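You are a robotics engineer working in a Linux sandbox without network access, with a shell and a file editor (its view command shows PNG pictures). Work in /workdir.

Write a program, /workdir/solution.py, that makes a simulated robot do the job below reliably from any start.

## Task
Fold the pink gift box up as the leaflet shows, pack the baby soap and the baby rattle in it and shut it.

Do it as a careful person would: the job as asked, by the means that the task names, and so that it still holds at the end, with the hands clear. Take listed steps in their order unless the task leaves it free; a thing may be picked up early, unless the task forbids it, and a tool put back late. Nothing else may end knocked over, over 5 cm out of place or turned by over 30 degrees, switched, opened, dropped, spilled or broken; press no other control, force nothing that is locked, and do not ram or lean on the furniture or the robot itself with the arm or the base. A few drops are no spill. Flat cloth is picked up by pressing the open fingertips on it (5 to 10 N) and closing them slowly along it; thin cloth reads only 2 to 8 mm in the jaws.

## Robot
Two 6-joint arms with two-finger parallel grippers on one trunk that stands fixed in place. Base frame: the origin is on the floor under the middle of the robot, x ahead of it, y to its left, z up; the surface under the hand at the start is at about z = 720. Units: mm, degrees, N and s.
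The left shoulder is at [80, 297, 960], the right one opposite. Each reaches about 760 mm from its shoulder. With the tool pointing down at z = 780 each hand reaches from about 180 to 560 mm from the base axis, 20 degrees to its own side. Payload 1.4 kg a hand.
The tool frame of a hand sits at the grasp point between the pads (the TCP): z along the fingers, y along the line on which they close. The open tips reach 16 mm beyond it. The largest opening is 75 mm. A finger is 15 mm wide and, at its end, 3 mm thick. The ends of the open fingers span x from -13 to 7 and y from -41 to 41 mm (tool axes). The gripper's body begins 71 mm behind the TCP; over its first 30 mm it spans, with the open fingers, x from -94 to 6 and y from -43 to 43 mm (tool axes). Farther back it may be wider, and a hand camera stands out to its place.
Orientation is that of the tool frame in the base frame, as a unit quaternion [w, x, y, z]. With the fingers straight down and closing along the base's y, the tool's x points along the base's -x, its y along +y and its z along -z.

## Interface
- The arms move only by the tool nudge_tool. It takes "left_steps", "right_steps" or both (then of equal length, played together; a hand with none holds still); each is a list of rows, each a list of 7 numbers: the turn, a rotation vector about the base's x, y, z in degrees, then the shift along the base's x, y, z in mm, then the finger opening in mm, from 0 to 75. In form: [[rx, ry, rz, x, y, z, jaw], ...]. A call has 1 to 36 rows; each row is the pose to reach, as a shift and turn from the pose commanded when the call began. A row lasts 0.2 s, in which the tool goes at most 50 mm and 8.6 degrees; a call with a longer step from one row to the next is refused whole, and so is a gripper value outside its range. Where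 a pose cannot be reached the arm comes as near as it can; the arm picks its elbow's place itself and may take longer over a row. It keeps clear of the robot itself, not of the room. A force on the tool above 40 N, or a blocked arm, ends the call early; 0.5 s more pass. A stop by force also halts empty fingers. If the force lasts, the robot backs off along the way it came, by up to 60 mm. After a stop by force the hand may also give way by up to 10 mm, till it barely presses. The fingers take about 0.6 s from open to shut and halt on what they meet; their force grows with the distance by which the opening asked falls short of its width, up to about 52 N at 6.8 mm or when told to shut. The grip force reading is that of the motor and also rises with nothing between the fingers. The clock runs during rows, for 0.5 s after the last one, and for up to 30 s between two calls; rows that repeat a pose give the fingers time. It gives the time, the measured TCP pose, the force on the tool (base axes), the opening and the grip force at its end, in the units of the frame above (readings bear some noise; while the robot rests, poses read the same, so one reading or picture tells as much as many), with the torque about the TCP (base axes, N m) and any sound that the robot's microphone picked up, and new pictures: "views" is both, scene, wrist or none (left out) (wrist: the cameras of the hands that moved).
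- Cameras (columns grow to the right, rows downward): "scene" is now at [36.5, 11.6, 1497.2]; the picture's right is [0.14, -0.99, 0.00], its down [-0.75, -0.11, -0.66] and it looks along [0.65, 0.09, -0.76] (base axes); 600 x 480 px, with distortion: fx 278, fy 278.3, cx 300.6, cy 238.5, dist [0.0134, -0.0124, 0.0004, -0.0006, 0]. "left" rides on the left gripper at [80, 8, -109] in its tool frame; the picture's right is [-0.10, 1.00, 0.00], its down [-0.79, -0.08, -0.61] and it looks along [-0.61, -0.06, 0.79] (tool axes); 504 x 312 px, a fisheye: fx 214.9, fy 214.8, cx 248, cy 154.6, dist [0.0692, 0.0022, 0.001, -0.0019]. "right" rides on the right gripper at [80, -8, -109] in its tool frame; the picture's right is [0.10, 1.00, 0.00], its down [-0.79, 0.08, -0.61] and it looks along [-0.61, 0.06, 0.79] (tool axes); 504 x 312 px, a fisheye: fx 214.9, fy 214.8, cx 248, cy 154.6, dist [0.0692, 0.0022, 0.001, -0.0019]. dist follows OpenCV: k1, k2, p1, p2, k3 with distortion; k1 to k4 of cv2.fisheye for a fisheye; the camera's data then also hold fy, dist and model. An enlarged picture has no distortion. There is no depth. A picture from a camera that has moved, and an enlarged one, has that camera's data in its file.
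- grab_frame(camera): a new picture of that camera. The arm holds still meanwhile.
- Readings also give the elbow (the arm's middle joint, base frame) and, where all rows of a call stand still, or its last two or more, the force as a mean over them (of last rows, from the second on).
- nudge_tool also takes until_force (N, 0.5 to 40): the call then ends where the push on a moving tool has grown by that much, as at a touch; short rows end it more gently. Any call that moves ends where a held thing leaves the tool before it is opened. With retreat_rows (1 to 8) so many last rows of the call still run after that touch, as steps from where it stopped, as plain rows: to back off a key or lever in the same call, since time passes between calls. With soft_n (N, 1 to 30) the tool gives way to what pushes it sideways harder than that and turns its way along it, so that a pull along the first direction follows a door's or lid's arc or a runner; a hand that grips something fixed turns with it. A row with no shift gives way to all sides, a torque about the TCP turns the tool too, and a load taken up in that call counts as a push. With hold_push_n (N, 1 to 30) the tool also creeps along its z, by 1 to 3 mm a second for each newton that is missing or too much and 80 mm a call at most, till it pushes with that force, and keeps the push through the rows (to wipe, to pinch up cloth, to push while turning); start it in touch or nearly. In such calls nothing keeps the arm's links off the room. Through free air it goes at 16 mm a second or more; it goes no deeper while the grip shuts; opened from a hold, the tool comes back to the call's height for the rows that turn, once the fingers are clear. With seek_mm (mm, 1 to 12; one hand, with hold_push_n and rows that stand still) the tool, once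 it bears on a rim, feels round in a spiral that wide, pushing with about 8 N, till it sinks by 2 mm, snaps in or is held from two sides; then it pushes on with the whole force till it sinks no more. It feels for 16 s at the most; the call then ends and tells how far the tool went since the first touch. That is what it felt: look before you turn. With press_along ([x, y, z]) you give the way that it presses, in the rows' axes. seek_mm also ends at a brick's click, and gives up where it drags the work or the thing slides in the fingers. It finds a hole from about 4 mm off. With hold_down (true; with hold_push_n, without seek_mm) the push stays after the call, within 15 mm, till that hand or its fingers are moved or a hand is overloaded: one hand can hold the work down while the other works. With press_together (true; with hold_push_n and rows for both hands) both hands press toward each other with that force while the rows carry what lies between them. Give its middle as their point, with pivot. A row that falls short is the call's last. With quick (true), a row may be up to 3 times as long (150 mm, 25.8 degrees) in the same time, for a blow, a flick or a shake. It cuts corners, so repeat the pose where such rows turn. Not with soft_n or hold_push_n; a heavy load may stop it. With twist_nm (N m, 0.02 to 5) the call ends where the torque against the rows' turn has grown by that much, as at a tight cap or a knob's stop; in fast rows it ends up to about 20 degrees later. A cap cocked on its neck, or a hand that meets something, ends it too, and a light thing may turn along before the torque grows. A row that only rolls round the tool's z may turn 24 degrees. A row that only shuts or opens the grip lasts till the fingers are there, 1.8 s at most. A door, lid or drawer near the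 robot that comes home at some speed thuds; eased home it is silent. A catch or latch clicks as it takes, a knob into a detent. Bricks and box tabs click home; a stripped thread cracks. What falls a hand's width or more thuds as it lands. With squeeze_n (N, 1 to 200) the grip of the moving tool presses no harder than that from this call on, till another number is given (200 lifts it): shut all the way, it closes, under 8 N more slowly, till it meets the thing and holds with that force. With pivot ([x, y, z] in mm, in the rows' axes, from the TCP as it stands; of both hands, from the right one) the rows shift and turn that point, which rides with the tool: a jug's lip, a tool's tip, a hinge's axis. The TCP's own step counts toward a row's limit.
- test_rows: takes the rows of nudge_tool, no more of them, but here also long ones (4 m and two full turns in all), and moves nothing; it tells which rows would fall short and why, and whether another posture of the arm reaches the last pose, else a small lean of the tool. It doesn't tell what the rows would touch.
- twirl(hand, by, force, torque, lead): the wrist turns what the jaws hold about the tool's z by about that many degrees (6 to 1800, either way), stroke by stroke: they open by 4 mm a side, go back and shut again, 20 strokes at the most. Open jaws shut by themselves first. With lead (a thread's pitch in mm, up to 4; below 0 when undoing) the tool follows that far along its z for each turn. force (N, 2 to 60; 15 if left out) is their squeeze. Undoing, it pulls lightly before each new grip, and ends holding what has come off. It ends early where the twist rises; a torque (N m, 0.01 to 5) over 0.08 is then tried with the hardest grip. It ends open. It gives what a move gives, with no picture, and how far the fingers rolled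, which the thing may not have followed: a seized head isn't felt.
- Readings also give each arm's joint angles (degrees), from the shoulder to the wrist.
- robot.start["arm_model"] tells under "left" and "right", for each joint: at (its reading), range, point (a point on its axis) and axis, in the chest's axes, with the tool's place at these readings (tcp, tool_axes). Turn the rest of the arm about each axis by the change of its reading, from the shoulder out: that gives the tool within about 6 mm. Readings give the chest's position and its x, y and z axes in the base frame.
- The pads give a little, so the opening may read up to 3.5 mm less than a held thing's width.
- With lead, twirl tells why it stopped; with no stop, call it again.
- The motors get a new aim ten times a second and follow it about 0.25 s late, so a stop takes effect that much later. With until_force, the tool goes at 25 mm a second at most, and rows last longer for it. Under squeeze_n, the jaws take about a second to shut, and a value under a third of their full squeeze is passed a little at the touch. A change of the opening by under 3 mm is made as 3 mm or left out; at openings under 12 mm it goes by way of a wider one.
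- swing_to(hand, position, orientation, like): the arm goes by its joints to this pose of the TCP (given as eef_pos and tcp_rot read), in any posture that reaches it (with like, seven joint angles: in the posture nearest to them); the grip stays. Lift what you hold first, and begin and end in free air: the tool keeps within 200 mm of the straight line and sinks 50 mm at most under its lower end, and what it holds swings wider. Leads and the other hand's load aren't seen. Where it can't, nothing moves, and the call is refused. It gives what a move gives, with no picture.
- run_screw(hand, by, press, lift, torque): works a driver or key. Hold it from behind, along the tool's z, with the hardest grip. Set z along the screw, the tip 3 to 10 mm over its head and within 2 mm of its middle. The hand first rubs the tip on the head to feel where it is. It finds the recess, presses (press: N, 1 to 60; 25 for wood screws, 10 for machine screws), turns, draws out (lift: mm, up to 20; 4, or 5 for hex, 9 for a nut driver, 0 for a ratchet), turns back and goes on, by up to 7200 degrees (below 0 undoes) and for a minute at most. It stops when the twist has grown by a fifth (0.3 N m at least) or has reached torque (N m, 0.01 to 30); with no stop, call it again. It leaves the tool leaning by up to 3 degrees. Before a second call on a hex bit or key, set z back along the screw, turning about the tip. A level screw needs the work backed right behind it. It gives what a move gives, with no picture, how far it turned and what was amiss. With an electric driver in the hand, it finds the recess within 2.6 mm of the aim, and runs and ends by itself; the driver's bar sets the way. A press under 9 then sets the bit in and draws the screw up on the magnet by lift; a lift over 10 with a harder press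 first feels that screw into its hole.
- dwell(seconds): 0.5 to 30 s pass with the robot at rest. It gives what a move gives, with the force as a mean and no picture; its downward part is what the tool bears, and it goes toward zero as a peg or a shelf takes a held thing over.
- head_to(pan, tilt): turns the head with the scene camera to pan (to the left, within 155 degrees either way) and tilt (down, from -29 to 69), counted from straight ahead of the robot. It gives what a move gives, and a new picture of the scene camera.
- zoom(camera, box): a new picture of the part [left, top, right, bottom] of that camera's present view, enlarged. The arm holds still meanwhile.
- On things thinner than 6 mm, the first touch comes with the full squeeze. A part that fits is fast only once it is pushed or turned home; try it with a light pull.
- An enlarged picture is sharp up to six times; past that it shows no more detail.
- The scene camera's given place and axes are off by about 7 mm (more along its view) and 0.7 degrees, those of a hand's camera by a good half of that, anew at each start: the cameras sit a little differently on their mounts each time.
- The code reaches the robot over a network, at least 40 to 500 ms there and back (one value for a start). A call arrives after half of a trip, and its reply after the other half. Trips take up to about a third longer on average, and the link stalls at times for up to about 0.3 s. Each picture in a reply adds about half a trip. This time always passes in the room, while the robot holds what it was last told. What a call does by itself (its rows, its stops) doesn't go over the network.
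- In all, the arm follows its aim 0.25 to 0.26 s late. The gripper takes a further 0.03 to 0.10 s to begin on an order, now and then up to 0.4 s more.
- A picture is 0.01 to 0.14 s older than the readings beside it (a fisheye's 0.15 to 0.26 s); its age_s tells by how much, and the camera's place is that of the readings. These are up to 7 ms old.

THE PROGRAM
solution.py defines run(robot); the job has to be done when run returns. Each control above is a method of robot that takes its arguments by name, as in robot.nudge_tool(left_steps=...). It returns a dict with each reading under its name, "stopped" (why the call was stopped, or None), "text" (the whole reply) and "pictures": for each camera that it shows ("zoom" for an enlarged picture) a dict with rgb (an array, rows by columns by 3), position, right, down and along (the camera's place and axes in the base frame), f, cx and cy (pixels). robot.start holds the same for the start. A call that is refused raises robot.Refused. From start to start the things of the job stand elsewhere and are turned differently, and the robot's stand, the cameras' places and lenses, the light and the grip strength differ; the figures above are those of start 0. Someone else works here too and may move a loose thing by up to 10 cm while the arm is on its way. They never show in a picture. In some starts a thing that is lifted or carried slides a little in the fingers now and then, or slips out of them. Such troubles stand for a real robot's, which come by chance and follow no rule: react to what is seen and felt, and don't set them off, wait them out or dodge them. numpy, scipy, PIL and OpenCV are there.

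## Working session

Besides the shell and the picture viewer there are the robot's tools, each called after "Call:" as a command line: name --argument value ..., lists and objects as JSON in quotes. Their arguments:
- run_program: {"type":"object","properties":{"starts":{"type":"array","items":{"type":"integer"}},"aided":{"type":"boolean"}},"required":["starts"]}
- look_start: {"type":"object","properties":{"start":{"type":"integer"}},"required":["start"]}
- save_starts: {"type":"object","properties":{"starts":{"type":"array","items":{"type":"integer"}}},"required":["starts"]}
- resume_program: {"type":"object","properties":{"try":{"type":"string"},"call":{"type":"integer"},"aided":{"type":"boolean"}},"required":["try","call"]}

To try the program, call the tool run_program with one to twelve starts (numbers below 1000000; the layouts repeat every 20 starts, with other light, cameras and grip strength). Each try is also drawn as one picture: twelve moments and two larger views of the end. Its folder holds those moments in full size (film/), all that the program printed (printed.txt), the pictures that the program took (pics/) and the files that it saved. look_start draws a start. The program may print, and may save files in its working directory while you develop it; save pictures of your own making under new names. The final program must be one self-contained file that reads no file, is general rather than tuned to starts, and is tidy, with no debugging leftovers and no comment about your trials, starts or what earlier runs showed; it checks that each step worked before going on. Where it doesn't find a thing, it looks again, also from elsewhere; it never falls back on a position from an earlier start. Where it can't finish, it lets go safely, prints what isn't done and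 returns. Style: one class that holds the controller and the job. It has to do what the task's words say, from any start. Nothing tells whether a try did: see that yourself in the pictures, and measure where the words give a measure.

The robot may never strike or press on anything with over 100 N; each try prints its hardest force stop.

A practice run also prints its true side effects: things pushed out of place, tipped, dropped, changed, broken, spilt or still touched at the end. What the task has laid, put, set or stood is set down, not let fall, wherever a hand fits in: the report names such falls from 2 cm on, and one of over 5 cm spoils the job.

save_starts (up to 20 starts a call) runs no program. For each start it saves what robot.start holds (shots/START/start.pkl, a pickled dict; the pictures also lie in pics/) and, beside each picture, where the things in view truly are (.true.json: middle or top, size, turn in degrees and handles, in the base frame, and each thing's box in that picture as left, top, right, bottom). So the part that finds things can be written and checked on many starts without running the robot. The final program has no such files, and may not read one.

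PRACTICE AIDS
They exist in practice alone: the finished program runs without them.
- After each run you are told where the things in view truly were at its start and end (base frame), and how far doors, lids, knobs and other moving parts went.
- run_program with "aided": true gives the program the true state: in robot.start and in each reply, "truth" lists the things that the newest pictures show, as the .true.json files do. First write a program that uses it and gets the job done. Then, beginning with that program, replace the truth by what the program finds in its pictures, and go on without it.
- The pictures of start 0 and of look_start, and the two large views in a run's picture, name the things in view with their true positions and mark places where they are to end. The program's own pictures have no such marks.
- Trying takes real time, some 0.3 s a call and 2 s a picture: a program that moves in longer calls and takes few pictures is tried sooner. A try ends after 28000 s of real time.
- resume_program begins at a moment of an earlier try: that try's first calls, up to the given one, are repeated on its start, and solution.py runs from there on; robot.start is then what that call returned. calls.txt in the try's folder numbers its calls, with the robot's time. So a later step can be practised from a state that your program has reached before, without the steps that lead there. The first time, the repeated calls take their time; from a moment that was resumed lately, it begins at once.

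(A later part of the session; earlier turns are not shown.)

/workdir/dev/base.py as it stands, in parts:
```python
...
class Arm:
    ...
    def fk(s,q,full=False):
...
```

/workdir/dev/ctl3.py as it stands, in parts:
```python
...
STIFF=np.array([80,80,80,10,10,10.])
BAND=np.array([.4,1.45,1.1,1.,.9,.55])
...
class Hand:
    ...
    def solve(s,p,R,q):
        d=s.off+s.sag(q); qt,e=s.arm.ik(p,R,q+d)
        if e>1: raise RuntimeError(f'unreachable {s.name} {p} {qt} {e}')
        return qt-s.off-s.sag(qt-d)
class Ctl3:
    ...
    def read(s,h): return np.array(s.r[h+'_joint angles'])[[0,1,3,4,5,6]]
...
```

Call:
run_program --starts '[0]' --aided true

```text
start 0: the program ran to its end; ended at 243 s after 88 calls; force stops 0; side effects: none; picture: runs/018_start0/film.png
truly, at the start (base frame, mm): pink gift box middle [429.0, 115.0, 721.0], turned 178.0 degrees; baby soap middle [547.0, 313.0, 729.0], turned 113.0 degrees; pink gift box inside top [429.0, 113.0, 723.0], turned 178.0 degrees; baby rattle middle [533.0, -309.0, 729.0], turned 130.0 degrees; pink gift box inner wall middle [434.0, 268.0, 721.0], turned to -0.0 degrees (shut 90.0, open 0.0); pink gift box wall top middle [433.0, 238.0, 721.0], turned to -0.0 degrees (shut 90.0, open 0.0); pink gift box front wall middle [432.0, 208.0, 721.0], turned to -0.0 degrees (shut 90.0, open 0.0); pink gift box right front ear middle [319.0, 211.0, 721.0], turned to -0.0 degrees (shut 90.0, open 0.0); pink gift box left front ear middle [545.0, 204.0, 721.0], turned to -0.0 degrees (shut 90.0, open 0.0); pink gift box right side middle [316.0, 119.0, 721.0], turned to -0.0 degrees (shut 90.0, open 0.0); pink gift box left side middle [542.0, 112.0, 721.0], turned to -0.0 degrees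 (shut 90.0, open 0.0); pink gift box back wall middle [426.0, 22.0, 721.0], turned to -0.0 degrees (shut 90.0, open 0.0); pink gift box right back ear middle [313.0, 26.0, 721.0], turned to 0.0 degrees (shut 90.0, open 0.0); pink gift box left back ear middle [539.0, 19.0, 721.0], turned to 0.0 degrees (shut 90.0, open 0.0); pink gift box lid middle [423.0, -66.0, 721.0], turned to -0.0 degrees (shut 90.0, open 0.0); pink gift box right lid wing middle [321.0, -66.0, 721.0], turned to 0.0 degrees (shut 90.0, open 0.0)
truly, at the end (base frame, mm): pink gift box middle [339.0, 78.0, 722.0], turned -175.0 degrees; baby soap middle [547.0, 313.0, 729.0], turned 113.0 degrees; pink gift box inside top [339.0, 76.0, 723.0], turned -175.0 degrees; baby rattle middle [533.0, -309.0, 729.0], turned 130.0 degrees; pink gift box inner wall middle [325.0, 230.0, 722.0], turned to -0.0 degrees (shut 90.0, open 0.0); pink gift box wall top middle [328.0, 200.0, 722.0], turned to -0.0 degrees (shut 90.0, open 0.0); pink gift box lid flap middle [363.0, -186.0, 722.0], turned to 0.0 degrees (shut 90.0, open 0.0); pink gift box right front ear middle [239.0, 162.0, 747.0], turned to 0.5 degrees (shut 90.0, open 0.0); pink gift box front wall middle [331.0, 171.0, 722.0], turned to 0.1 degrees (shut 90.0, open 0.0); pink gift box left front ear middle [424.0, 178.0, 747.0], turned to -0.7 degrees (shut 90.0, open 0.0); pink gift box right lid wing middle [254.0, -115.0, 722.0], turned to 0.0 degrees (shut 90.0, open 0.0); pink gift box lid middle [355.0, -103.0, 721.0], turned to -0.0 degrees (shut 90.0, open 0.0); pink gift box right side middle [247.0, 69.0, 748.0], turned to 77.8 degrees (shut 90.0, open 0.0); pink gift box left side middle [432.0, 86.0, 747.0], turned to 76.0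 degrees (shut 90.0, open 0.0); pink gift box left lid wing middle [457.0, -97.0, 722.0], turned to 0.1 degrees (shut 90.0, open 0.0); screwdriver middle [680.0, -419.0, 731.0], turned 84.0 degrees
truly, parts that move: pink gift box inner wall turns from 90 (shut) to 0 (open) degrees: -0 at the start, -0 to -0 on the way, -0 at the end; pink gift box wall top turns from 90 (shut) to 0 (open) degrees: -0 at the start, -0 to -0 on the way, -0 at the end; pink gift box front wall turns from 90 (shut) to 0 (open) degrees: -0 at the start, -0 to 0.2 on the way, 0.1 at the end; pink gift box right front ear turns from 90 (shut) to 0 (open) degrees: -0 at the start, -11.8 to 0.5 on the way, 0.5 at the end; pink gift box left front ear turns from 90 (shut) to 0 (open) degrees: -0 at the start, -5.3 to 0.1 on the way, -0.7 at the end; pink gift box right side turns from 90 (shut) to 0 (open) degrees: -0 at the start, -0 to 140.3 on the way, 77.8 at the end; pink gift box left side turns from 90 (shut) to 0 (open) degrees: -0 at the start, -0 to 136.5 on the way, 76 at the end; pink gift box back wall turns from 90 (shut) to 0 (open) degrees: -0 at the start, -0 to -0 on the way, -0 at the end
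 52 [-121.9  -18.4   24.1] [-67.6 -18.5   2.2] j 57.3 0.2 F [ 2 -1 18] [380  92] -180  sideL=7.5
('  phi', 35) 53 [-102.9  -21.    26.2] [-63.7 -20.9   0.7] j 45.6 0.0 F [ 4  0 16] [380  92] -180  
open 54 [-132.1  -19.2   54.6] [-69.6 -20.   11.3] j 74.9 0.1 F [-2  1 -2] [378  91] -179  
sq 57 [-138.   -20.2   -0.9] [-67.9 -19.2   1. ] j 69.0 7.8 F [ 0  1 19] [379  91] -180  sideL=8.3
('  phi', 10) 58 [-135.   -19.4   13.5] [-72.1 -18.5   2.1] j 62.8 2.5 F [ 3 -1 20] [377  91] -180  sideL=22.6
('  phi', 23) 59 [-127.7  -19.2   23.4] [-76.  -19.4   1.5] j 55.0 5.8 F [ 3  0 17] [375  90] -179  sideL=29.3
('  phi', 35) 60 [-119.5  -21.1   31.2] [-76.8 -21.    1. ] j 51.1 3.7 F [ 7  0 13] [373  90] -179  sideL=40.2
open 61 [-144.9  -18.6   56.1] [-82.5 -20.5  12.6] j 74.9 0.1 F [-1  0 -4] [362  86] -177  sideL=16.2
sq 64 [-136.7  -16.8   -0.3] [-67.4 -17.    1.6] j 68.2 9.5 F [ 1 -1 18] [363  86] -177  sideL=16.7
('  phi', 10) 65 [-133.2  -17.8   14.2] [-69.  -17.7   2.6] j 64.0 6.3 F [ 2 -2 20] [362  86] -177  sideL=33.0
('  phi', 23) 66 [-124.8  -19.5   23.8] [-70.5 -19.5   2. ] j 57.3 4.0 F [ 3  0 18] [361  85] -177  sideL=46.2
('  phi', 35) 67 [-118.5  -22.2   29.6] [-77.7 -21.6   1.3] j 48.4 4.8 F [ 5  0 12] [355  84] -177  sideR=77.8 sideL=54.1
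open 68 [-144.9  -19.3   55.4] [-82.4 -21.1  12.1] j 74.9 0.0 F [ 0  0 -3] [344  80] -175  sideL=25.5
sq 71 [-132.5  -16.8   -0.2] [-63.8 -17.    1.9] j 67.5 7.2 F [ 4 -1 19] [345  80] -175  sideL=27.3
('  phi', 10) 72 [-126.   -18.9   12.1] [-65.1 -18.9   2.1] j 60.5 4.7 F [ 2 -1 20] [344  79] -175  sideL=46.1
('  phi', 23) 73 [-116.   -19.6   21.8] [-66.6 -19.5   2.3] j 51.9 4.1 F [ 2  0 19] [344  79] -175  sideL=65.5
('  phi', 35) 74 [-99.5 -22.6  23.9] [-65.2 -22.6   1.4] j 39.8 0.1 F [ 3  0 17] [344  79] -175  sideL=90.2
('  phi', 35) 75 [-91.5 -22.3  17.9] [-65.7 -22.5   0.4] j 30.0 0.0 F [ 1  1 23] [344  79] -175  sideL=102.0
('  phi', 35) 76 [-82.5 -22.9  11.6] [-66.4 -23.    0.4] j 18.3 0.1 F [ 0 -1 23] [344  79] -175  sideL=114.7
open 77 [-133.   -20.2   58. ] [-70.9 -19.7  14. ] j 74.9 0.0 F [ 1  0 -3] [344  79] -175  sideL=59.4
flat 80 [-67.3 -21.7  20.9] [-37.4 -21.9   1.2] j 34.7 0.1 F [ 2  1 21] [345  79] -175  sideL=123.9
('over', 165) 81 [-70.  -23.7   2.5] [-51.2 -23.8  -3.9] j 18.7 8.7 F [-1  0 27] [345  79] -175  earFL=-5.3 sideL=136.5 earBL=-5.2
rest 83 [-130.4  -18.4   82.6] [-54.4 -17.8  80.9] j 74.9 0.1 F [-4  3  0] [339  78] -175  earFL=-0.7 sideL=76.0 earBL=-0.7
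end 84  [339  78] -175
```

```bash
cd /workdir; cat runs/018_start0/printed.txt; cat dev/mont.py; ls runs/018_start0 runs/018_start0/pics
```

```text
dragged 6  [374  94] -179  
sq 10 [ 72.  -24.4   2.4] [141.1 -24.5   0.4] j 67.9 6.6 F [-5  0 26] [374  94] -179  
('  phi', 20) 11 [ 71.4 -23.5   2.1] [132.8 -23.6  24. ] j 64.0 6.6 F [-4  1 24] [374  94] -179  sideR=28.1
open 12 [ 72.5 -20.7  10.9] [143.8 -20.4  37.5] j 74.9 0.0 F [-1  0 -2] [374  94] -179  sideR=8.9
sq 15 [ 73.1 -24.5   2.7] [139.8 -24.5   1.2] j 65.5 6.3 F [-4 -1 25] [373  94] -179  sideR=9.5
('  phi', 10) 16 [ 71.8 -23.6   2.8] [136.3 -23.7  14.6] j 64.4 4.0 F [-3  1 23] [373  94] -179  sideR=25.0
('  phi', 23) 17 [ 72.9 -23.5   1.9] [129.6 -23.3  25.4] j 60.1 7.0 F [-2  2 23] [373  94] -179  sideR=39.7
('  phi', 35) 18 [ 80.2 -23.2   1.3] [123.8 -23.1  32.7] j 52.6 4.2 F [-3  1 23] [375  94] -179  sideR=50.5
open 19 [ 83.6 -19.4  11.8] [144.8 -17.7  57. ] j 74.9 0.1 F [ 3  0 -2] [378  93] -180  sideR=23.4
sq 22 [ 67.8 -24.1   2.2] [136.5 -24.1   0.4] j 67.5 9.4 F [-4 -1 25] [377  93] -180  
('  phi', 10) 23 [ 68.2 -22.8   2.5] [131.5 -22.7  14.2] j 63.2 6.0 F [-2  1 24] [377  93] -180  sideR=41.2
('  phi', 23) 24 [ 71.1 -23.7   2. ] [123.2 -24.3  24.2] j 55.4 5.2 F [-3  2 22] [377  93] -179  sideR=57.6
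('  phi', 35) 25 [ 73.6 -23.3   1.4] [113.9 -23.5  30.4] j 48.4 4.2 F [-4  1 22] [378  93] -179  sideR=71.9
('  phi', 35) 26 [ 73.4 -24.2   1. ] [113.2 -24.5  30.6] j 48.4 3.2 F [-5  2 22] [378  93] -179  sideR=73.0
open 27 [ 81.  -20.5  10.5] [141.6 -18.3  56.4] j 74.9 0.1 F [ 1 -1 -2] [380  93] -180  sideR=36.2
sq 30 [ 63.6 -24.5   2.2] [124.  -24.5  -0. ] j 59.3 1.8 F [-2  2 24] [379  93] -180  sideR=44.9
('  phi', 10) 31 [ 62.7 -23.5   2.4] [107.2 -23.3   8.4] j 43.7 0.6 F [-2  1 23] [379  93] -180  sideR=74.2
('  phi', 23) 32 [ 61.3 -22.5   1.9] [ 93.9 -22.5  13.7] j 33.5 0.0 F [-3  2 24] [379  93] -180  sideR=96.5
('  phi', 35) 33 [ 59.8 -21.9   0.9] [ 81.4 -22.   14.3] j 24.2 0.1 F [-1  2 24] [379  93] -180  sideR=116.4
('  phi', 35) 34 [ 63.2 -22.8   0.8] [ 75.4 -22.9   8.7] j 13.3 5.0 F [-2  1 22] [379  93] -180  earFR=-0.4 sideR=134.6 earBR=-0.4
open 35 [ 73.4 -24.3  10.8] [135.3 -24.8  55.1] j 74.9 0.1 F [ 4 -1 -2] [379  92] -179  earFR=-0.7 sideR=70.0 earBR=-0.7
flat 38 [ 34.8 -21.3   0.2] [ 69.3 -21.1  24.6] j 41.0 0.1 F [-6  3 23] [378  92] -179  sideR=123.3
('over', 165) 39 [ 50.2 -21.2   1.7] [ 73.6 -21.2  10.5] j 23.8 5.5 F [ 3 -2 25] [378  92] -179  earFR=-11.8 sideR=140.3 earBR=-11.8
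rest 41 [ 37.9 -16.3  82.4] [114.  -15.7  82.7] j 74.9 0.1 F [ 3 -2  0] [381  93] -180  earFR=0.5 sideR=79.0 earBR=0.5
sq 45 [-139.3  -17.6   -1.5] [-67.1 -17.8   0.9] j 71.0 9.7 F [ 4 -2 20] [382  93] -180  
('  phi', 20) 46 [-122.9  -19.5   21.6] [-67.2 -19.6   2.3] j 57.7 0.0 F [ 1 -1 18] [381  92] -180  sideL=4.4
open 47 [-139.4  -22.1   34.4] [-67.6 -22.1   9.1] j 74.9 0.1 F [-1  0 -3] [380  92] -180  
sq 50 [-139.3  -16.6   -0.7] [-65.9 -16.8   1.5] j 72.2 3.6 F [ 4 -2 20] [382  92] -180  sideL=3.8
('  phi', 10) 51 [-135.4  -17.7   13.5] [-66.2 -17.7   1.8] j 69.0 5.6 F [ 2 -2 19] [381  92] -180  sideL=17.3
('  phi', 23) 52 [-121.9  -18.4   24.1] [-67.6 -18.5   2.2] j 57.3 0.2 F [ 2 -1 18] [380  92] -180  sideL=7.5
('  phi', 35) 53 [-102.9  -21.    26.2] [-63.7 -20.9   0.7] j 45.6 0.0 F [ 4  0 16] [380  92] -180  
open 54 [-132.1  -19.2   54.6] [-69.6 -20.   11.3] j 74.9 0.1 F [-2  1 -2] [378  91] -179  
sq 57 [-138.   -20.2   -0.9] [-67.9 -19.2   1. ] j 69.0 7.8 F [ 0  1 19] [379  91] -180  sideL=8.3
('  phi', 10) 58 [-135.   -19.4   13.5] [-72.1 -18.5   2.1] j 62.8 2.5 F [ 3 -1 20] [377  91] -180  sideL=22.6
('  phi', 23) 59 [-127.7  -19.2   23.4] [-76.  -19.4   1.5] j 55.0 5.8 F [ 3  0 17] [375  90] -179  sideL=29.3
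('  phi', 35) 60 [-119.5  -21.1   31.2] [-76.8 -21.    1. ] j 51.1 3.7 F [ 7  0 13] [373  90] -179  sideL=40.2
open 61 [-144.9  -18.6   56.1] [-82.5 -20.5  12.6] j 74.9 0.1 F [-1  0 -4] [362  86] -177  sideL=16.2
sq 64 [-136.7  -16.8   -0.3] [-67.4 -17.    1.6] j 68.2 9.5 F [ 1 -1 18] [363  86] -177  sideL=16.7
('  phi', 10) 65 [-133.2  -17.8   14.2] [-69.  -17.7   2.6] j 64.0 6.3 F [ 2 -2 20] [362  86] -177  sideL=33.0
('  phi', 23) 66 [-124.8  -19.5   23.8] [-70.5 -19.5   2. ] j 57.3 4.0 F [ 3  0 18] [361  85] -177  sideL=46.2
('  phi', 35) 67 [-118.5  -22.2   29.6] [-77.7 -21.6   1.3] j 48.4 4.8 F [ 5  0 12] [355  84] -177  sideR=77.8 sideL=54.1
open 68 [-144.9  -19.3   55.4] [-82.4 -21.1  12.1] j 74.9 0.0 F [ 0  0 -3] [344  80] -175  sideL=25.5
sq 71 [-132.5  -16.8   -0.2] [-63.8 -17.    1.9] j 67.5 7.2 F [ 4 -1 19] [345  80] -175  sideL=27.3
('  phi', 10) 72 [-126.   -18.9   12.1] [-65.1 -18.9   2.1] j 60.5 4.7 F [ 2 -1 20] [344  79] -175  sideL=46.1
('  phi', 23) 73 [-116.   -19.6   21.8] [-66.6 -19.5   2.3] j 51.9 4.1 F [ 2  0 19] [344  79] -175  sideL=65.5
('  phi', 35) 74 [-99.5 -22.6  23.9] [-65.2 -22.6   1.4] j 39.8 0.1 F [ 3  0 17] [344  79] -175  sideL=90.2
('  phi', 35) 75 [-91.5 -22.3  17.9] [-65.7 -22.5   0.4] j 30.0 0.0 F [ 1  1 23] [344  79] -175  sideL=102.0
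('  phi', 35) 76 [-82.5 -22.9  11.6] [-66.4 -23.    0.4] j 18.3 0.1 F [ 0 -1 23] [344  79] -175  sideL=114.7
open 77 [-133.   -20.2   58. ] [-70.9 -19.7  14. ] j 74.9 0.0 F [ 1  0 -3] [344  79] -175  sideL=59.4
flat 80 [-67.3 -21.7  20.9] [-37.4 -21.9   1.2] j 34.7 0.1 F [ 2  1 21] [345  79] -175  sideL=123.9
('over', 165) 81 [-70.  -23.7   2.5] [-51.2 -23.8  -3.9] j 18.7 8.7 F [-1  0 27] [345  79] -175  earFL=-5.3 sideL=136.5 earBL=-5.2
rest 83 [-130.4  -18.4   82.6] [-54.4 -17.8  80.9] j 74.9 0.1 F [-4  3  0] [339  78] -175  earFL=-0.7 sideL=76.0 earBL=-0.7
end 84  [339  78] -175  
import sys,glob,cv2,numpy as np
# usage: mont.py run idx... ; writes pics/m.png
def mont(ims,cols=3,w=500,out='/workdir/pics/m.png',labels=None):
    ims=[cv2.resize(i,(w,int(i.shape[0]*w/i.shape[1])),interpolation=cv2.INTER_AREA if i.shape[1]>w else cv2.INTER_CUBIC) for i in ims]
    rows=[]
    for k in range(0,len(ims),cols):
        h=max(i.shape[0] for i in ims[k:k+cols]); W=np.zeros((h,w*cols,3),np.uint8)
        for j,i in enumerate(ims[k:k+cols]):
            W[:i.shape[0],j*w:(j+1)*w]=i
            if labels: cv2.putText(W,str(labels[k+j]),(j*w+3,14),0,.5,(0,0,255),1)
        rows.append(W)
    cv2.imwrite(out,np.vstack(rows))
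if __name__=='__main__':
    run=sorted(glob.glob('/workdir/runs/*'))[-1] if sys.argv[1]=='l' else glob.glob('/workdir/runs/%03d*'%int(sys.argv[1]))[0]
    cols,w=int(sys.argv[2]),int(sys.argv[3]); fs=sorted(glob.glob(run+'/pics/*.png')); fs=[f for f in fs if '/000_' not in f]
    sel=[]
    for a in sys.argv[4:]:
        if ':' in a: sel+=fs[slice(*[int(x) if x else None for x in a.split(':')])]
        else: sel.append(fs[int(a)])
    sel=sel or fs
    mont([cv2.imread(f) for f in sel],cols,w,labels=[str(fs.index(f))+' '+f.split('/')[-1][:-4] for f in sel]); print(run,len(fs))
runs/018_start0:
calls.txt
film
film.png
log.pkl
pics
pics.pkl
printed.txt
solution.py

runs/018_start0/pics:
000_left.json
000_left.png
000_right.json
000_right.png
000_scene.json
000_scene.png
001_scene.json
001_scene.png
056_left.json
056_left.png
111_left.json
111_left.png
116_zoom.json
116_zoom.png
```

View /workdir/runs/018_start0/film.png

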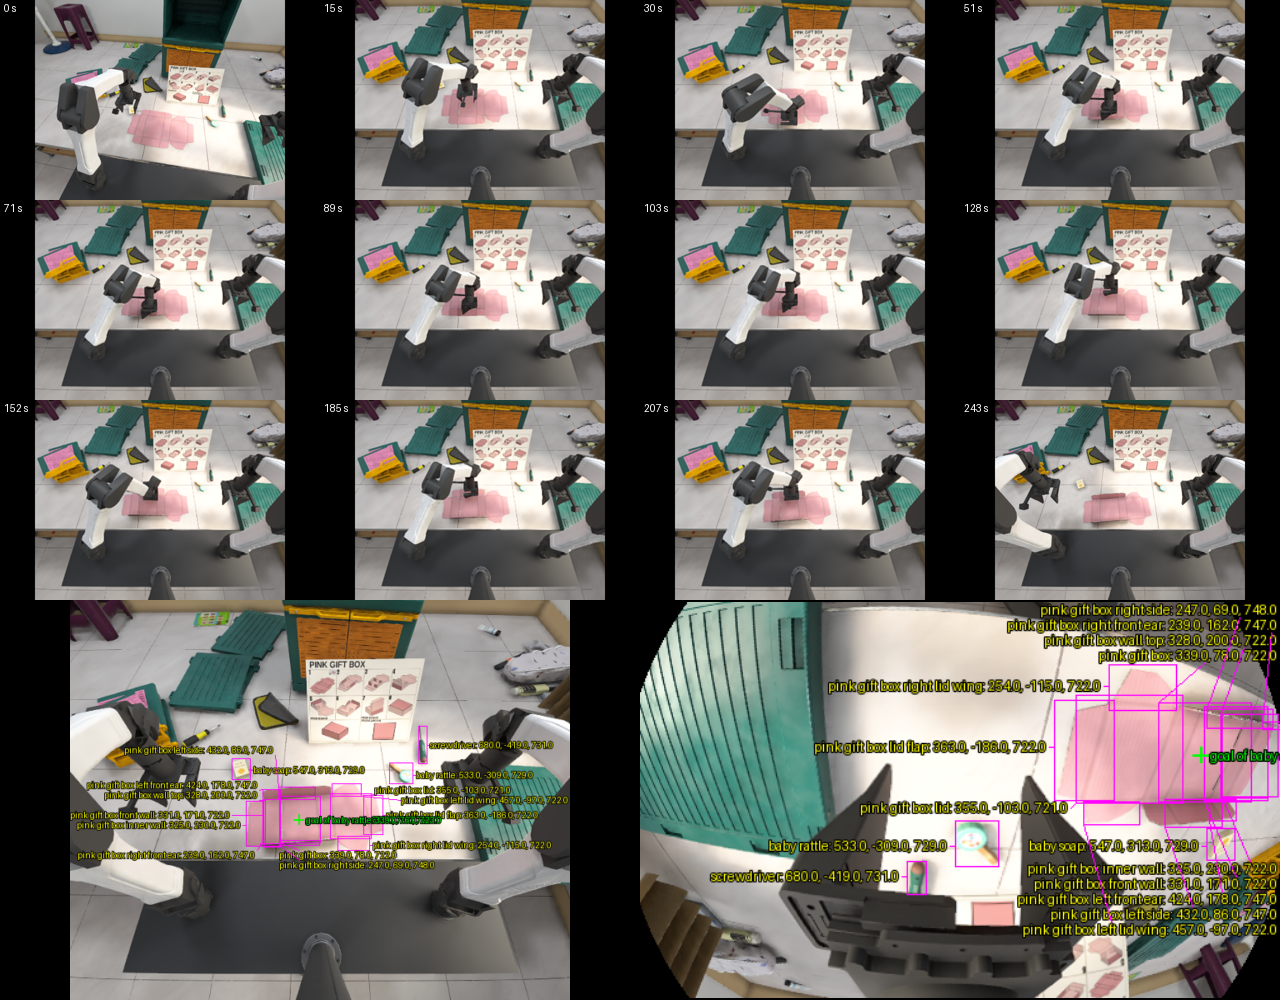

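```bash
cd /workdir; cat > dev/t10.py <<'E'
import sys,pickle; sys.path.insert(0,'/workdir')
exec(open('/workdir/dev/base.py').read()); exec(open('/workdir/dev/ctl3.py').read())
st=pickle.load(open('/workdir/shots/0/start.pkl','rb'))
L=pickle.load(open(sys.argv[1]+'/log.pkl','rb'))
H=Hand('left',st); prev=None
for i,(c,r) in enumerate(L):
    q=np.array(r['left_joint angles'])[[0,1,3,4,5,6]]; qd,qc=c['left']
    if prev is not None and r['left_ft_force'][2]>8:
        p,R,P,A=H.arm.fk(q,True); J=np.r_[np.cross(A,p+R@TIP-P).T/1000,A.T]
        W=np.linalg.solve(J.T,STIFF*np.radians(qc-q))
        sg=np.clip((q-prev)*2,-1,1)
        W2=np.linalg.solve(J.T,STIFF*np.radians(qc-q-BAND*sg))
        print(i+1,'read',r['left_ft_force'],'K',-W[:3],'Kf',-W2[:3],'dq',q-prev,'q-qd',q-qd)
    prev=q
E
python3 dev/t10.py runs/018_start0 | cut -c1-190; cat runs/018_start0/calls.txt | tail -12 | cut -c1-200
```

```text
4 read [-1.6, -0.5, 18.9] K [-2.1  1.  20.4] Kf [-2.3  0.8 15.3] dq [ 0.1  0.8  0.3 -1.9  0.3  0.1] q-qd [ 0.4 -0.2  0.6 -0.4 -0.3  0.2]
9 read [0.1, -0.7, 29.8] K [-2.   2.5 30.3] Kf [-2.5  2.  22.7] dq [ 0.2  1.4  0.3 -2.  -0.1  0.1] q-qd [ 0.4 -0.1  0.9  0.2  0.2  0.2]
10 read [-4.6, 0.0, 25.5] K [-6.1  1.6 25.8] Kf [ 3.1 -6.9 20.1] dq [-0.4  0.9 -1.9  1.7  0.6 -0.2] q-qd [ 0.3  0.7 -0.6  1.8  0.8  0.3]
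11 read [-3.5, 0.7, 24.5] K [-12.6   6.9  25. ] Kf [-0.2 -0.5 20.4] dq [ -8.8   9.9 -19.5  25.3 -14.3 -10.7] q-qd [ 0.2  0.4  0.2 -0.2  1.1 -0.1]
14 read [0.4, -0.6, 30.0] K [-1.8  1.8 30.2] Kf [-5.3  2.7 22.5] dq [ 0.6  2.   0.6 -2.3  1.2  0.8] q-qd [ 0.5 -0.   0.9  0.6  0.4  0.2]
15 read [-3.5, -1.4, 24.8] K [-5.8  0.7 26.2] Kf [ 3.4 -7.8 20.6] dq [-0.4  0.8 -2.   1.8  0.2 -0.1] q-qd [ 0.4  0.6 -0.8  2.2  0.6  0.4]
16 read [-3.1, 1.0, 23.3] K [-4.6  2.1 24.6] Kf [ 6.6 -5.5 19.8] dq [ -5.2   4.4 -10.   13.5  -8.5  -5.9] q-qd [-0.   0.7 -0.8  1.1  0.9 -0.2]
17 read [-1.8, 1.7, 22.9] K [-8.9  4.6 24.2] Kf [ 3.9 -2.7 19.5] dq [ -4.5   7.5 -12.2  14.7  -7.2  -6.1] q-qd [-0.   0.7 -0.2  0.2  0.9 -0. ]
18 read [-2.8, 1.2, 22.9] K [-10.8   5.8  23.3] Kf [ 4.2 -1.8 18.3] dq [ -3.8  10.4 -14.6  16.5  -6.5  -7. ] q-qd [-0.2  1.1  0.  -0.1  0.1 -0.3]
21 read [0.3, 0.3, 29.2] K [-2.3  2.4 30.4] Kf [-4.5  2.3 22.8] dq [ 0.4  2.   0.4 -2.7  0.9  0.7] q-qd [ 0.5 -0.1  0.9  0.2  0.2  0.3]
22 read [-3.5, -1.2, 24.6] K [-5.7  0.8 25.6] Kf [ 3.7 -7.5 20. ] dq [-0.4  1.  -2.   1.9  0.5 -0.2] q-qd [ 0.3  0.7 -0.7  1.9  0.7  0.4]
23 read [-1.8, 0.8, 24.2] K [-6.1  2.8 24.7] Kf [ 5.3 -4.7 19.9] dq [ -5.1   4.7 -10.7  14.3  -8.6  -5.6] q-qd [ 0.   0.7 -0.6  0.9  0.6  0. ]
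24 read [-3.4, 2.3, 22.3] K [-10.1   5.7  24.2] Kf [ 3.  -1.6 19.6] dq [ -4.5   8.  -13.   15.5  -7.5  -6.1] q-qd [-0.1  0.7 -0.1  0.1  0.1  0. ]
25 read [-3.6, 1.2, 22.1] K [-11.9   6.4  23.7] Kf [ 3.9 -1.5 18.7] dq [ -3.6  10.9 -15.8  16.9  -5.7  -6.3] q-qd [-0.1  1.   0.1  0.   0.2 -0.7]
26 read [-5.3, 2.1, 22.5] K [-9.3  3.7 23.3] Kf [ 6.2 -5.1 18.2] dq [-0.1  1.1 -1.5  1.6  0.1 -0.6] q-qd [ 0.1  1.2 -0.2  1.1  0.1 -1. ]
29 read [-0.9, 0.6, 29.0] K [-0.6  0.9 29.5] Kf [-2.6  1.1 22. ] dq [ 0.3  2.1  0.4 -2.5  1.1  0.9] q-qd [0.4 0.1 0.7 0.4 0.4 0.4]
30 read [-2.1, 1.5, 23.6] K [-5.6  2.  25.2] Kf [ 4.4 -5.9 19.7] dq [-0.5  0.8 -1.7  1.1  0.7 -0.5] q-qd [ 0.2  0.7 -0.6  1.3  1.1  0.2]
31 read [-2.1, 1.2, 22.7] K [-6.5  4.4 23.5] Kf [ 5.  -3.1 18.7] dq [ -4.8   4.8 -10.5  12.6  -6.8  -4.9] q-qd [-0.2  0.7 -0.5 -1.2  2.8  0.1]
32 read [-2.6, 2.4, 23.7] K [-8.7  5.  24.1] Kf [ 4.8 -2.5 19.6] dq [ -4.5   8.7 -14.6  16.2  -7.   -6.2] q-qd [-0.2  0.5 -0.5 -1.5  2.5  0.2]
33 read [-1.2, 1.9, 23.6] K [-16.1   9.3  26. ] Kf [ 0.3  1.  21. ] dq [ -3.6  11.  -16.6  16.7  -5.6  -6.3] q-qd [-0.3  0.  -0.1 -2.3  2.1  0.3]
34 read [-2.1, 1.1, 22.1] K [-10.7   6.2  24.5] Kf [ 6.1 -2.4 19.4] dq [-0.4  1.5 -1.7  1.3 -0.3 -0.9] q-qd [-0.4  0.5 -0.5 -1.5  1.7 -0.3]
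37 read [-1.2, 1.6, 28.0] K [-0.7  1.5 29.1] Kf [-3.7  2.7 22. ] dq [ 0.3  1.9  0.5 -1.8  0.5  0.5] q-qd [0.3 0.  0.7 0.1 0.2 0.3]
38 read [-6.5, 2.7, 22.9] K [-12.1   5.1  23.8] Kf [ 7.6 -4.5 18.9] dq [-12.6  28.8 -50.1  53.6 -19.6 -17.6] q-qd [ 0.1  0.9 -0.3 -0.1  0.3  0.1]
39 read [3.1, -2.3, 25.2] K [ 6.2 -2.3 24.9] Kf [-8.   5.1 29.3] dq [  3.6 -15.   24.5 -24.4   5.3   6.8] q-qd [ 0.1  0.1  1.3  1.1 -2.5 -0.5]
44 read [-6.1, 2.2, 25.3] K [-3.7  0.5 26.4] Kf [-1.1 -0.9 21.8] dq [ 0.   1.1  0.2 -1.9 -0.1  0.1] q-qd [-0.  -0.   0.6 -0.7 -0.1  0.1]
45 read [4.2, -2.0, 19.7] K [19.5 -9.5 18.3] Kf [-1.7  1.1 20.7] dq [ 0.3 -0.4  0.6 -0.5  0.   0. ] q-qd [ 0.2  0.1  0.3 -0.8 -0.1  0. ]
46 read [1.4, -1.3, 17.7] K [ 4.1 -1.8 18.1] Kf [-9.4  5.6 22.3] dq [  4.6 -17.9  36.4 -37.   10.9   3.1] q-qd [ 0.2 -0.2  1.2 -0.6 -0.9  0.2]
49 read [-8.5, 1.3, 26.8] K [-7.1  2.5 26.5] Kf [-9.9  4.1 21.7] dq [ 0.   1.3  0.4 -0.5 -0.7 -0.2] q-qd [-0.1 -0.1  0.9 -0.9 -0.3  0.1]
50 read [3.8, -1.5, 19.5] K [19.4 -9.6 18.6] Kf [ 3.5 -2.2 21.1] dq [ 0.4 -0.4  0.3 -0.4  0.1  0.1] q-qd [ 0.2 -0.   0.2 -0.8 -0.2  0. ]
51 read [1.5, -1.6, 19.1] K [15.7 -7.7 18.1] Kf [-0.6  0.5 21.6] dq [  2.1 -11.2  21.5 -20.5   5.4   1.9] q-qd [-0.   0.1  0.1 -0.1 -1.   0. ]
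52 read [1.7, -1.1, 18.3] K [ 5.4 -2.2 17.2] Kf [-7.6  5.  21.7] dq [  3.1  -7.8  18.2 -20.9   7.2   1.3] q-qd [ 0.1 -0.   1.1 -0.9 -0.9  0. ]
53 read [3.8, -0.5, 16.3] K [ 8.5 -3.2 15.4] Kf [-2.5  3.5 21.4] dq [  3.2  -3.4  14.2 -19.9   7.    0.6] q-qd [-0.3  0.2  0.7  0.2 -2.   0.3]
56 read [-6.2, 1.4, 25.8] K [-4.8  1.4 26.4] Kf [-7.6  2.7 21.6] dq [ 0.1  1.3  0.4 -0.5 -0.5 -0.3] q-qd [-0.1 -0.   0.7 -0.9 -0.2 -0. ]
57 read [0.5, 1.1, 19.1] K [ 7.4 -2.8 19. ] Kf [-14.7   8.3  22.1] dq [ 0.3 -0.8  1.2 -1.   0.   0.1] q-qd [ 0.1 -0.4  1.  -1.5 -0.2 -0.1]
58 read [2.7, -1.1, 19.6] K [ 5.2 -1.6 18.7] Kf [-10.8   6.5  22.2] dq [  2.4 -10.9  20.9 -20.6   5.9   1.9] q-qd [-0.  -0.4  1.1 -1.2 -0.6  0.7]
59 read [3.4, 0.2, 16.8] K [ 6.3 -0.8 16.1] Kf [-6.6  6.3 20.7] dq [  2.8  -7.3  17.7 -21.3   7.    0.9] q-qd [-0.4  0.1  1.1 -2.1 -0.8  0.2]
60 read [7.2, -0.2, 13.4] K [10.4 -0.8 12.4] Kf [-0.5  6.  18.5] dq [  3.2  -2.9  13.4 -20.6   8.    0.2] q-qd [-0.9  0.6  0.7 -2.6 -1.4 -1. ]
63 read [-5.0, 1.3, 25.9] K [-2.5  0.  26.4] Kf [-0.4 -1.4 21.6] dq [ 0.1  1.5  0.2 -0.6 -0.5 -0.1] q-qd [-0.1  0.   0.6 -0.9 -0.3 -0. ]
64 read [0.8, -0.7, 18.4] K [ 8.7 -3.6 18.9] Kf [-10.7   6.4  22.2] dq [ 0.3 -0.8  1.  -0.9 -0.1  0.1] q-qd [ 0.1 -0.4  0.8 -1.4 -0.4 -0. ]
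65 read [2.5, -1.7, 19.7] K [ 4.2 -1.  19. ] Kf [-10.7   6.9  22.7] dq [  2.6  -9.9  18.8 -19.    6.6   2.4] q-qd [ 0.  -0.5  1.1 -1.3 -0.8  0.1]
66 read [2.7, -0.5, 18.1] K [ 8.6 -2.8 17. ] Kf [-3.8  4.6 21.6] dq [  3.1  -6.3  15.2 -18.4   7.3   1.3] q-qd [-0.3 -0.   0.7 -1.  -1.5 -0.2]
67 read [5.1, -0.5, 12.1] K [ 6.2  0.9 13.8] Kf [-4.3  7.9 19.9] dq [  3.7  -2.6  13.1 -20.4   9.    0.8] q-qd [-0.6  0.3  1.2 -2.4 -1.5 -0.1]
70 read [-0.8, -0.9, 26.6] K [-3.5  0.6 26.9] Kf [-7.5  3.1 21.8] dq [ 0.   1.1  0.5 -1.1 -1.  -0.4] q-qd [-0.1 -0.1  0.7 -1.  -0.4 -0. ]
71 read [4.1, -0.7, 18.8] K [ 4.4 -1.3 19.2] Kf [-12.7   8.   22.7] dq [ 0.3 -0.8  1.1 -0.9 -0.2  0.1] q-qd [ 0.1 -0.6  1.1 -1.5 -0.6 -0.1]
72 read [1.6, -1.4, 20.1] K [ 7.8 -3.7 18.4] Kf [-6.1  4.2 22.3] dq [  3.   -8.4  16.  -16.5   7.    2.8] q-qd [ 0.  -0.2  0.7 -0.5 -1.3  0.1]
73 read [1.7, -0.3, 18.7] K [ 8.7 -4.  16.9] Kf [-3.   3.7 21.7] dq [  3.8  -5.7  13.9 -17.2   8.7   2.1] q-qd [-0.2  0.   0.6 -0.5 -1.4  0. ]
74 read [3.0, 0.0, 17.3] K [ 6.7 -0.5 15.9] Kf [-3.2  7.  22.1] dq [  4.2  -2.2  12.1 -18.    9.2   0.9] q-qd [-0.5  0.   1.  -0.5 -2.  -0.2]
75 read [0.6, 0.7, 22.7] K [ 1.5  1.9 26. ] Kf [-2.   3.5 19.1] dq [ 1.   0.8  0.6 -1.3  1.6  0.6] q-qd [-0.1  0.6  0.8 -1.  -0.6 -0.2]
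76 read [0.1, -0.6, 23.1] K [ 1.7  0.3 24.7] Kf [-1.9  2.  17.8] dq [ 0.7  0.5  0.6 -0.8  0.9  0.7] q-qd [ 0.1  0.9  0.8 -1.2  0.1  0.1]
79 read [1.1, -0.9, 26.6] K [-0.3 -1.5 26.6] Kf [-4.1  0.6 21.3] dq [ 0.1  1.1  1.1 -2.7 -0.3 -0.1] q-qd [-0.   0.1  0.4 -0.8 -0.2 -0.1]
80 read [2.3, 0.9, 21.0] K [ 4.7 -0.3 23.5] Kf [-4.4  7.6 30.1] dq [ 13.4 -15.8  41.2 -50.3  26.4   7.8] q-qd [-0.3 -0.1  0.6  0.2 -1.7 -0.3]
81 read [-0.6, 0.2, 27.1] K [-1.9  1.2 27.8] Kf [ 9.2 -6.7 22.5] dq [ -5.6   4.5 -14.3  20.7 -10.8  -1.4] q-qd [-0.3  2.  -0.6 -1.8  2.2 -0.5]
77 211.6 s nudge_tool
78 213.0 s nudge_tool
79 216.5 s nudge_tool
80 219.4 s nudge_tool
81 222.5 s nudge_tool
82 226.8 s nudge_tool
83 230.1 s nudge_tool
84 230.2 s grab_frame
85 236.3 s nudge_tool
86 238.2 s nudge_tool
87 242.8 s nudge_tool
88 243.0 s zoom
```

```bash
cd /workdir
cat dev/dry.py; cat dev/model.py
```

```text
# offline dry run of solution.py: kinematic fake robot
import pickle,sys,numpy as np
src=open('/workdir/solution.py').read(); G={}; exec(src,G)
S=pickle.load(open('/workdir/shots/0/start.pkl','rb'))
class Fake:
    def __init__(s):
        s.start=dict(S); s.n=0
        s.start['truth']=[dict(name='pink gift box',centre=[float(a) for a in sys.argv[1:3]]+[721],yaw=float(sys.argv[3]),tilt=0)]+[dict(name='pink gift box '+k,now=float(sys.argv[4])) for k in G['TN']]
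        s.start['stopped']=None; s.start['text']='time_s'; s.start['left_opening']=s.start['right_opening']=67.
    def __getattr__(s,k):
        def f(**kw): s.n+=1; return dict(s.start,pictures={})
        return f
G['Job'].st=lambda *a,**k:None; G['Job'].dump=lambda s:None
r=Fake(); G['run'](r); print('ok',r.n)
TH=3.0; TABLE=720.
def _mirror(half): return half+[(-x,y) for x,y in half[::-1]]
def _panels():
    P={'base':(None,None,None,[(86.5,-66.7),(86.5,66.7),(-86.5,66.7),(-86.5,-66.7)],[])}
    for k,sx in (('R',1),('L',-1)):
        P['side'+k]=('base',(86.5*sx,0),(0,-sx),[(86.5*sx,-63.6),(139.8*sx,-63.6),(139.8*sx,63.6),(86.5*sx,63.6)],[1])
        for e,sy in (('F',-1),('B',1)):
            P['ear'+e+k]=('side'+k,(0,63.4*sy),(sy,0),[(x*sx,y*sy) for x,y in ((90,63.4),(90,122.4),(128,122.4),(138,103),(138,63.4))],[0,1,2,3])
    P['front']=('base',(0,-66.7),(-1,0),_mirror([(86.6,-66.7),(88.2,-72),(88.2,-119.9)]),[1,3])
    P['top']=('front',(0,-119.9),(-1,0),_mirror([(83.6,-119.9),(83.3,-126.6)]),[])
    P['inner']=('top',(0,-126.6),(-1,0),_mirror([(83.3,-126.6),(80.6,-177.7),(65,-177.7),(63.5,-180.7),(31.5,-180.7),(30,-177.7)]),[0,1,3,5,7,9,10])
    P['back']=('base',(0,66.7),(1,0),_mirror([(86.4,66.7),(86.4,119.8)]),[0,2])
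    P['lid']=('back',(0,119.8),(1,0),_mirror([(82.3,119.8),(82.3,242.6)]),[])
    for k,sx in (('R',1),('L',-1)):
        P['wing'+k]=('lid',(82*sx,0),(0,-sx),[(x*sx,y) for x,y in ((82.3,125.7),(91.9,127.4),(101.2,133.3),(109.8,143.3),(118.4,156.5),(127.3,174.5),(127.3,217.4),(82.3,235.2))],[0,1,2,3,4,5,6])
    P['flap']=('lid',(0,242.6),(1,0),_mirror([(78,242.6),(66.7,286.2)]),[0,1,2])
    return P
PANELS=_panels(); NAMES=list(PANELS)
SLOTS=[[(29.3*s,-62.7),(66*s,-62.7),(66*s,-58),(29.3*s,-58)] for s in (1,-1)]
def frames(ang):
    """Place of each panel in the box frame: flat point -> R @ point + t."""
    F={}
    for n,(par,piv,ax,_,_) in PANELS.items():
        if par is None: F[n]=(np.eye(3),np.zeros(3)); continue
        R=cv2.Rodrigues(np.array([*ax,0.])*np.radians(ang.get(n,0.)))[0]; p=np.array([*piv,TH/2])
        Rp,tp=F[par]; F[n]=(Rp@R,Rp@(p-R@p)+tp)
    return F
def inside(poly,x,y):
    c=np.zeros(x.shape,bool)
    for (x0,y0),(x1,y1) in zip(poly,poly[1:]+poly[:1]):
        if y0!=y1: c^=((y0>y)!=(y1>y))&(x<x0+(y-y0)*(x1-x0)/(y1-y0))
    return c
def _samples(step=4.):
    out=[]
    def add(n,poly,edges,hole=False):
        a=np.array(poly,float); b=np.roll(a,-1,0); sg=np.sign((a[:,0]*b[:,1]-a[:,1]*b[:,0]).sum())*(-1 if hole else 1)
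        for i in edges:
            d=b[i]-a[i]; L=np.linalg.norm(d); d/=L; m=max(1,int(L/step))
            for k in range(m): out.append([NAMES.index(n),*(a[i]+d*L*(k+.5)/m),*d,sg*d[1],-sg*d[0]])
    for n,v in PANELS.items(): add(n,v[3],v[4])
    for s in SLOTS: add('base',s,[0,2],True)
    return np.array(out)
SAMPLES=_samples()
def cast(F,eye,P):
    """Per panel, the ray parameter (1 at P) at which the rays from eye through P meet it; inf where they miss."""
    T=np.full((len(NAMES),len(P)),np.inf)
    for i,n in enumerate(NAMES):
        R,t=F[n]; e=(eye-t)@R; d=(P-eye)@R
        z=TH if e[2]>TH/2 else 0.
        k=(z-e[2])/np.where(abs(d[:,2])<1e-6,1e-6,d[:,2])
        ok=(k>0)&inside(PANELS[n][3],e[0]+k*d[:,0],e[1]+k*d[:,1])
        if n=='base':
            for s in SLOTS: ok&=~inside(s,e[0]+k*d[:,0],e[1]+k*d[:,1])
        T[i,ok]=k[ok]
    return T
def edge_points(F,eye,S=None):
    """Cut edges on the faces turned to the eye: points, tangents, outward normals, facing."""
    S=SAMPLES if S is None else S
    R=np.array([F[n][0] for n in NAMES]); t=np.array([F[n][1] for n in NAMES]); i=S[:,0].astype(int)
    up=np.einsum('ij,ij->i',eye-t,R[:,:,2])>TH/2
    p=np.c_[S[:,1:3],TH*up[i]]
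    P=np.einsum('nij,nj->ni',R[i],p)+t[i]
    return P,np.einsum('nij,nj->ni',R[i][:,:,:2],S[:,3:5]),np.einsum('nij,nj->ni',R[i][:,:,:2],S[:,5:7]),R[i][:,:,2],p
def magenta(rgb):
    f=rgb.astype(np.float32)
    return f[...,0]+f[...,2]-2*f[...,1]
```

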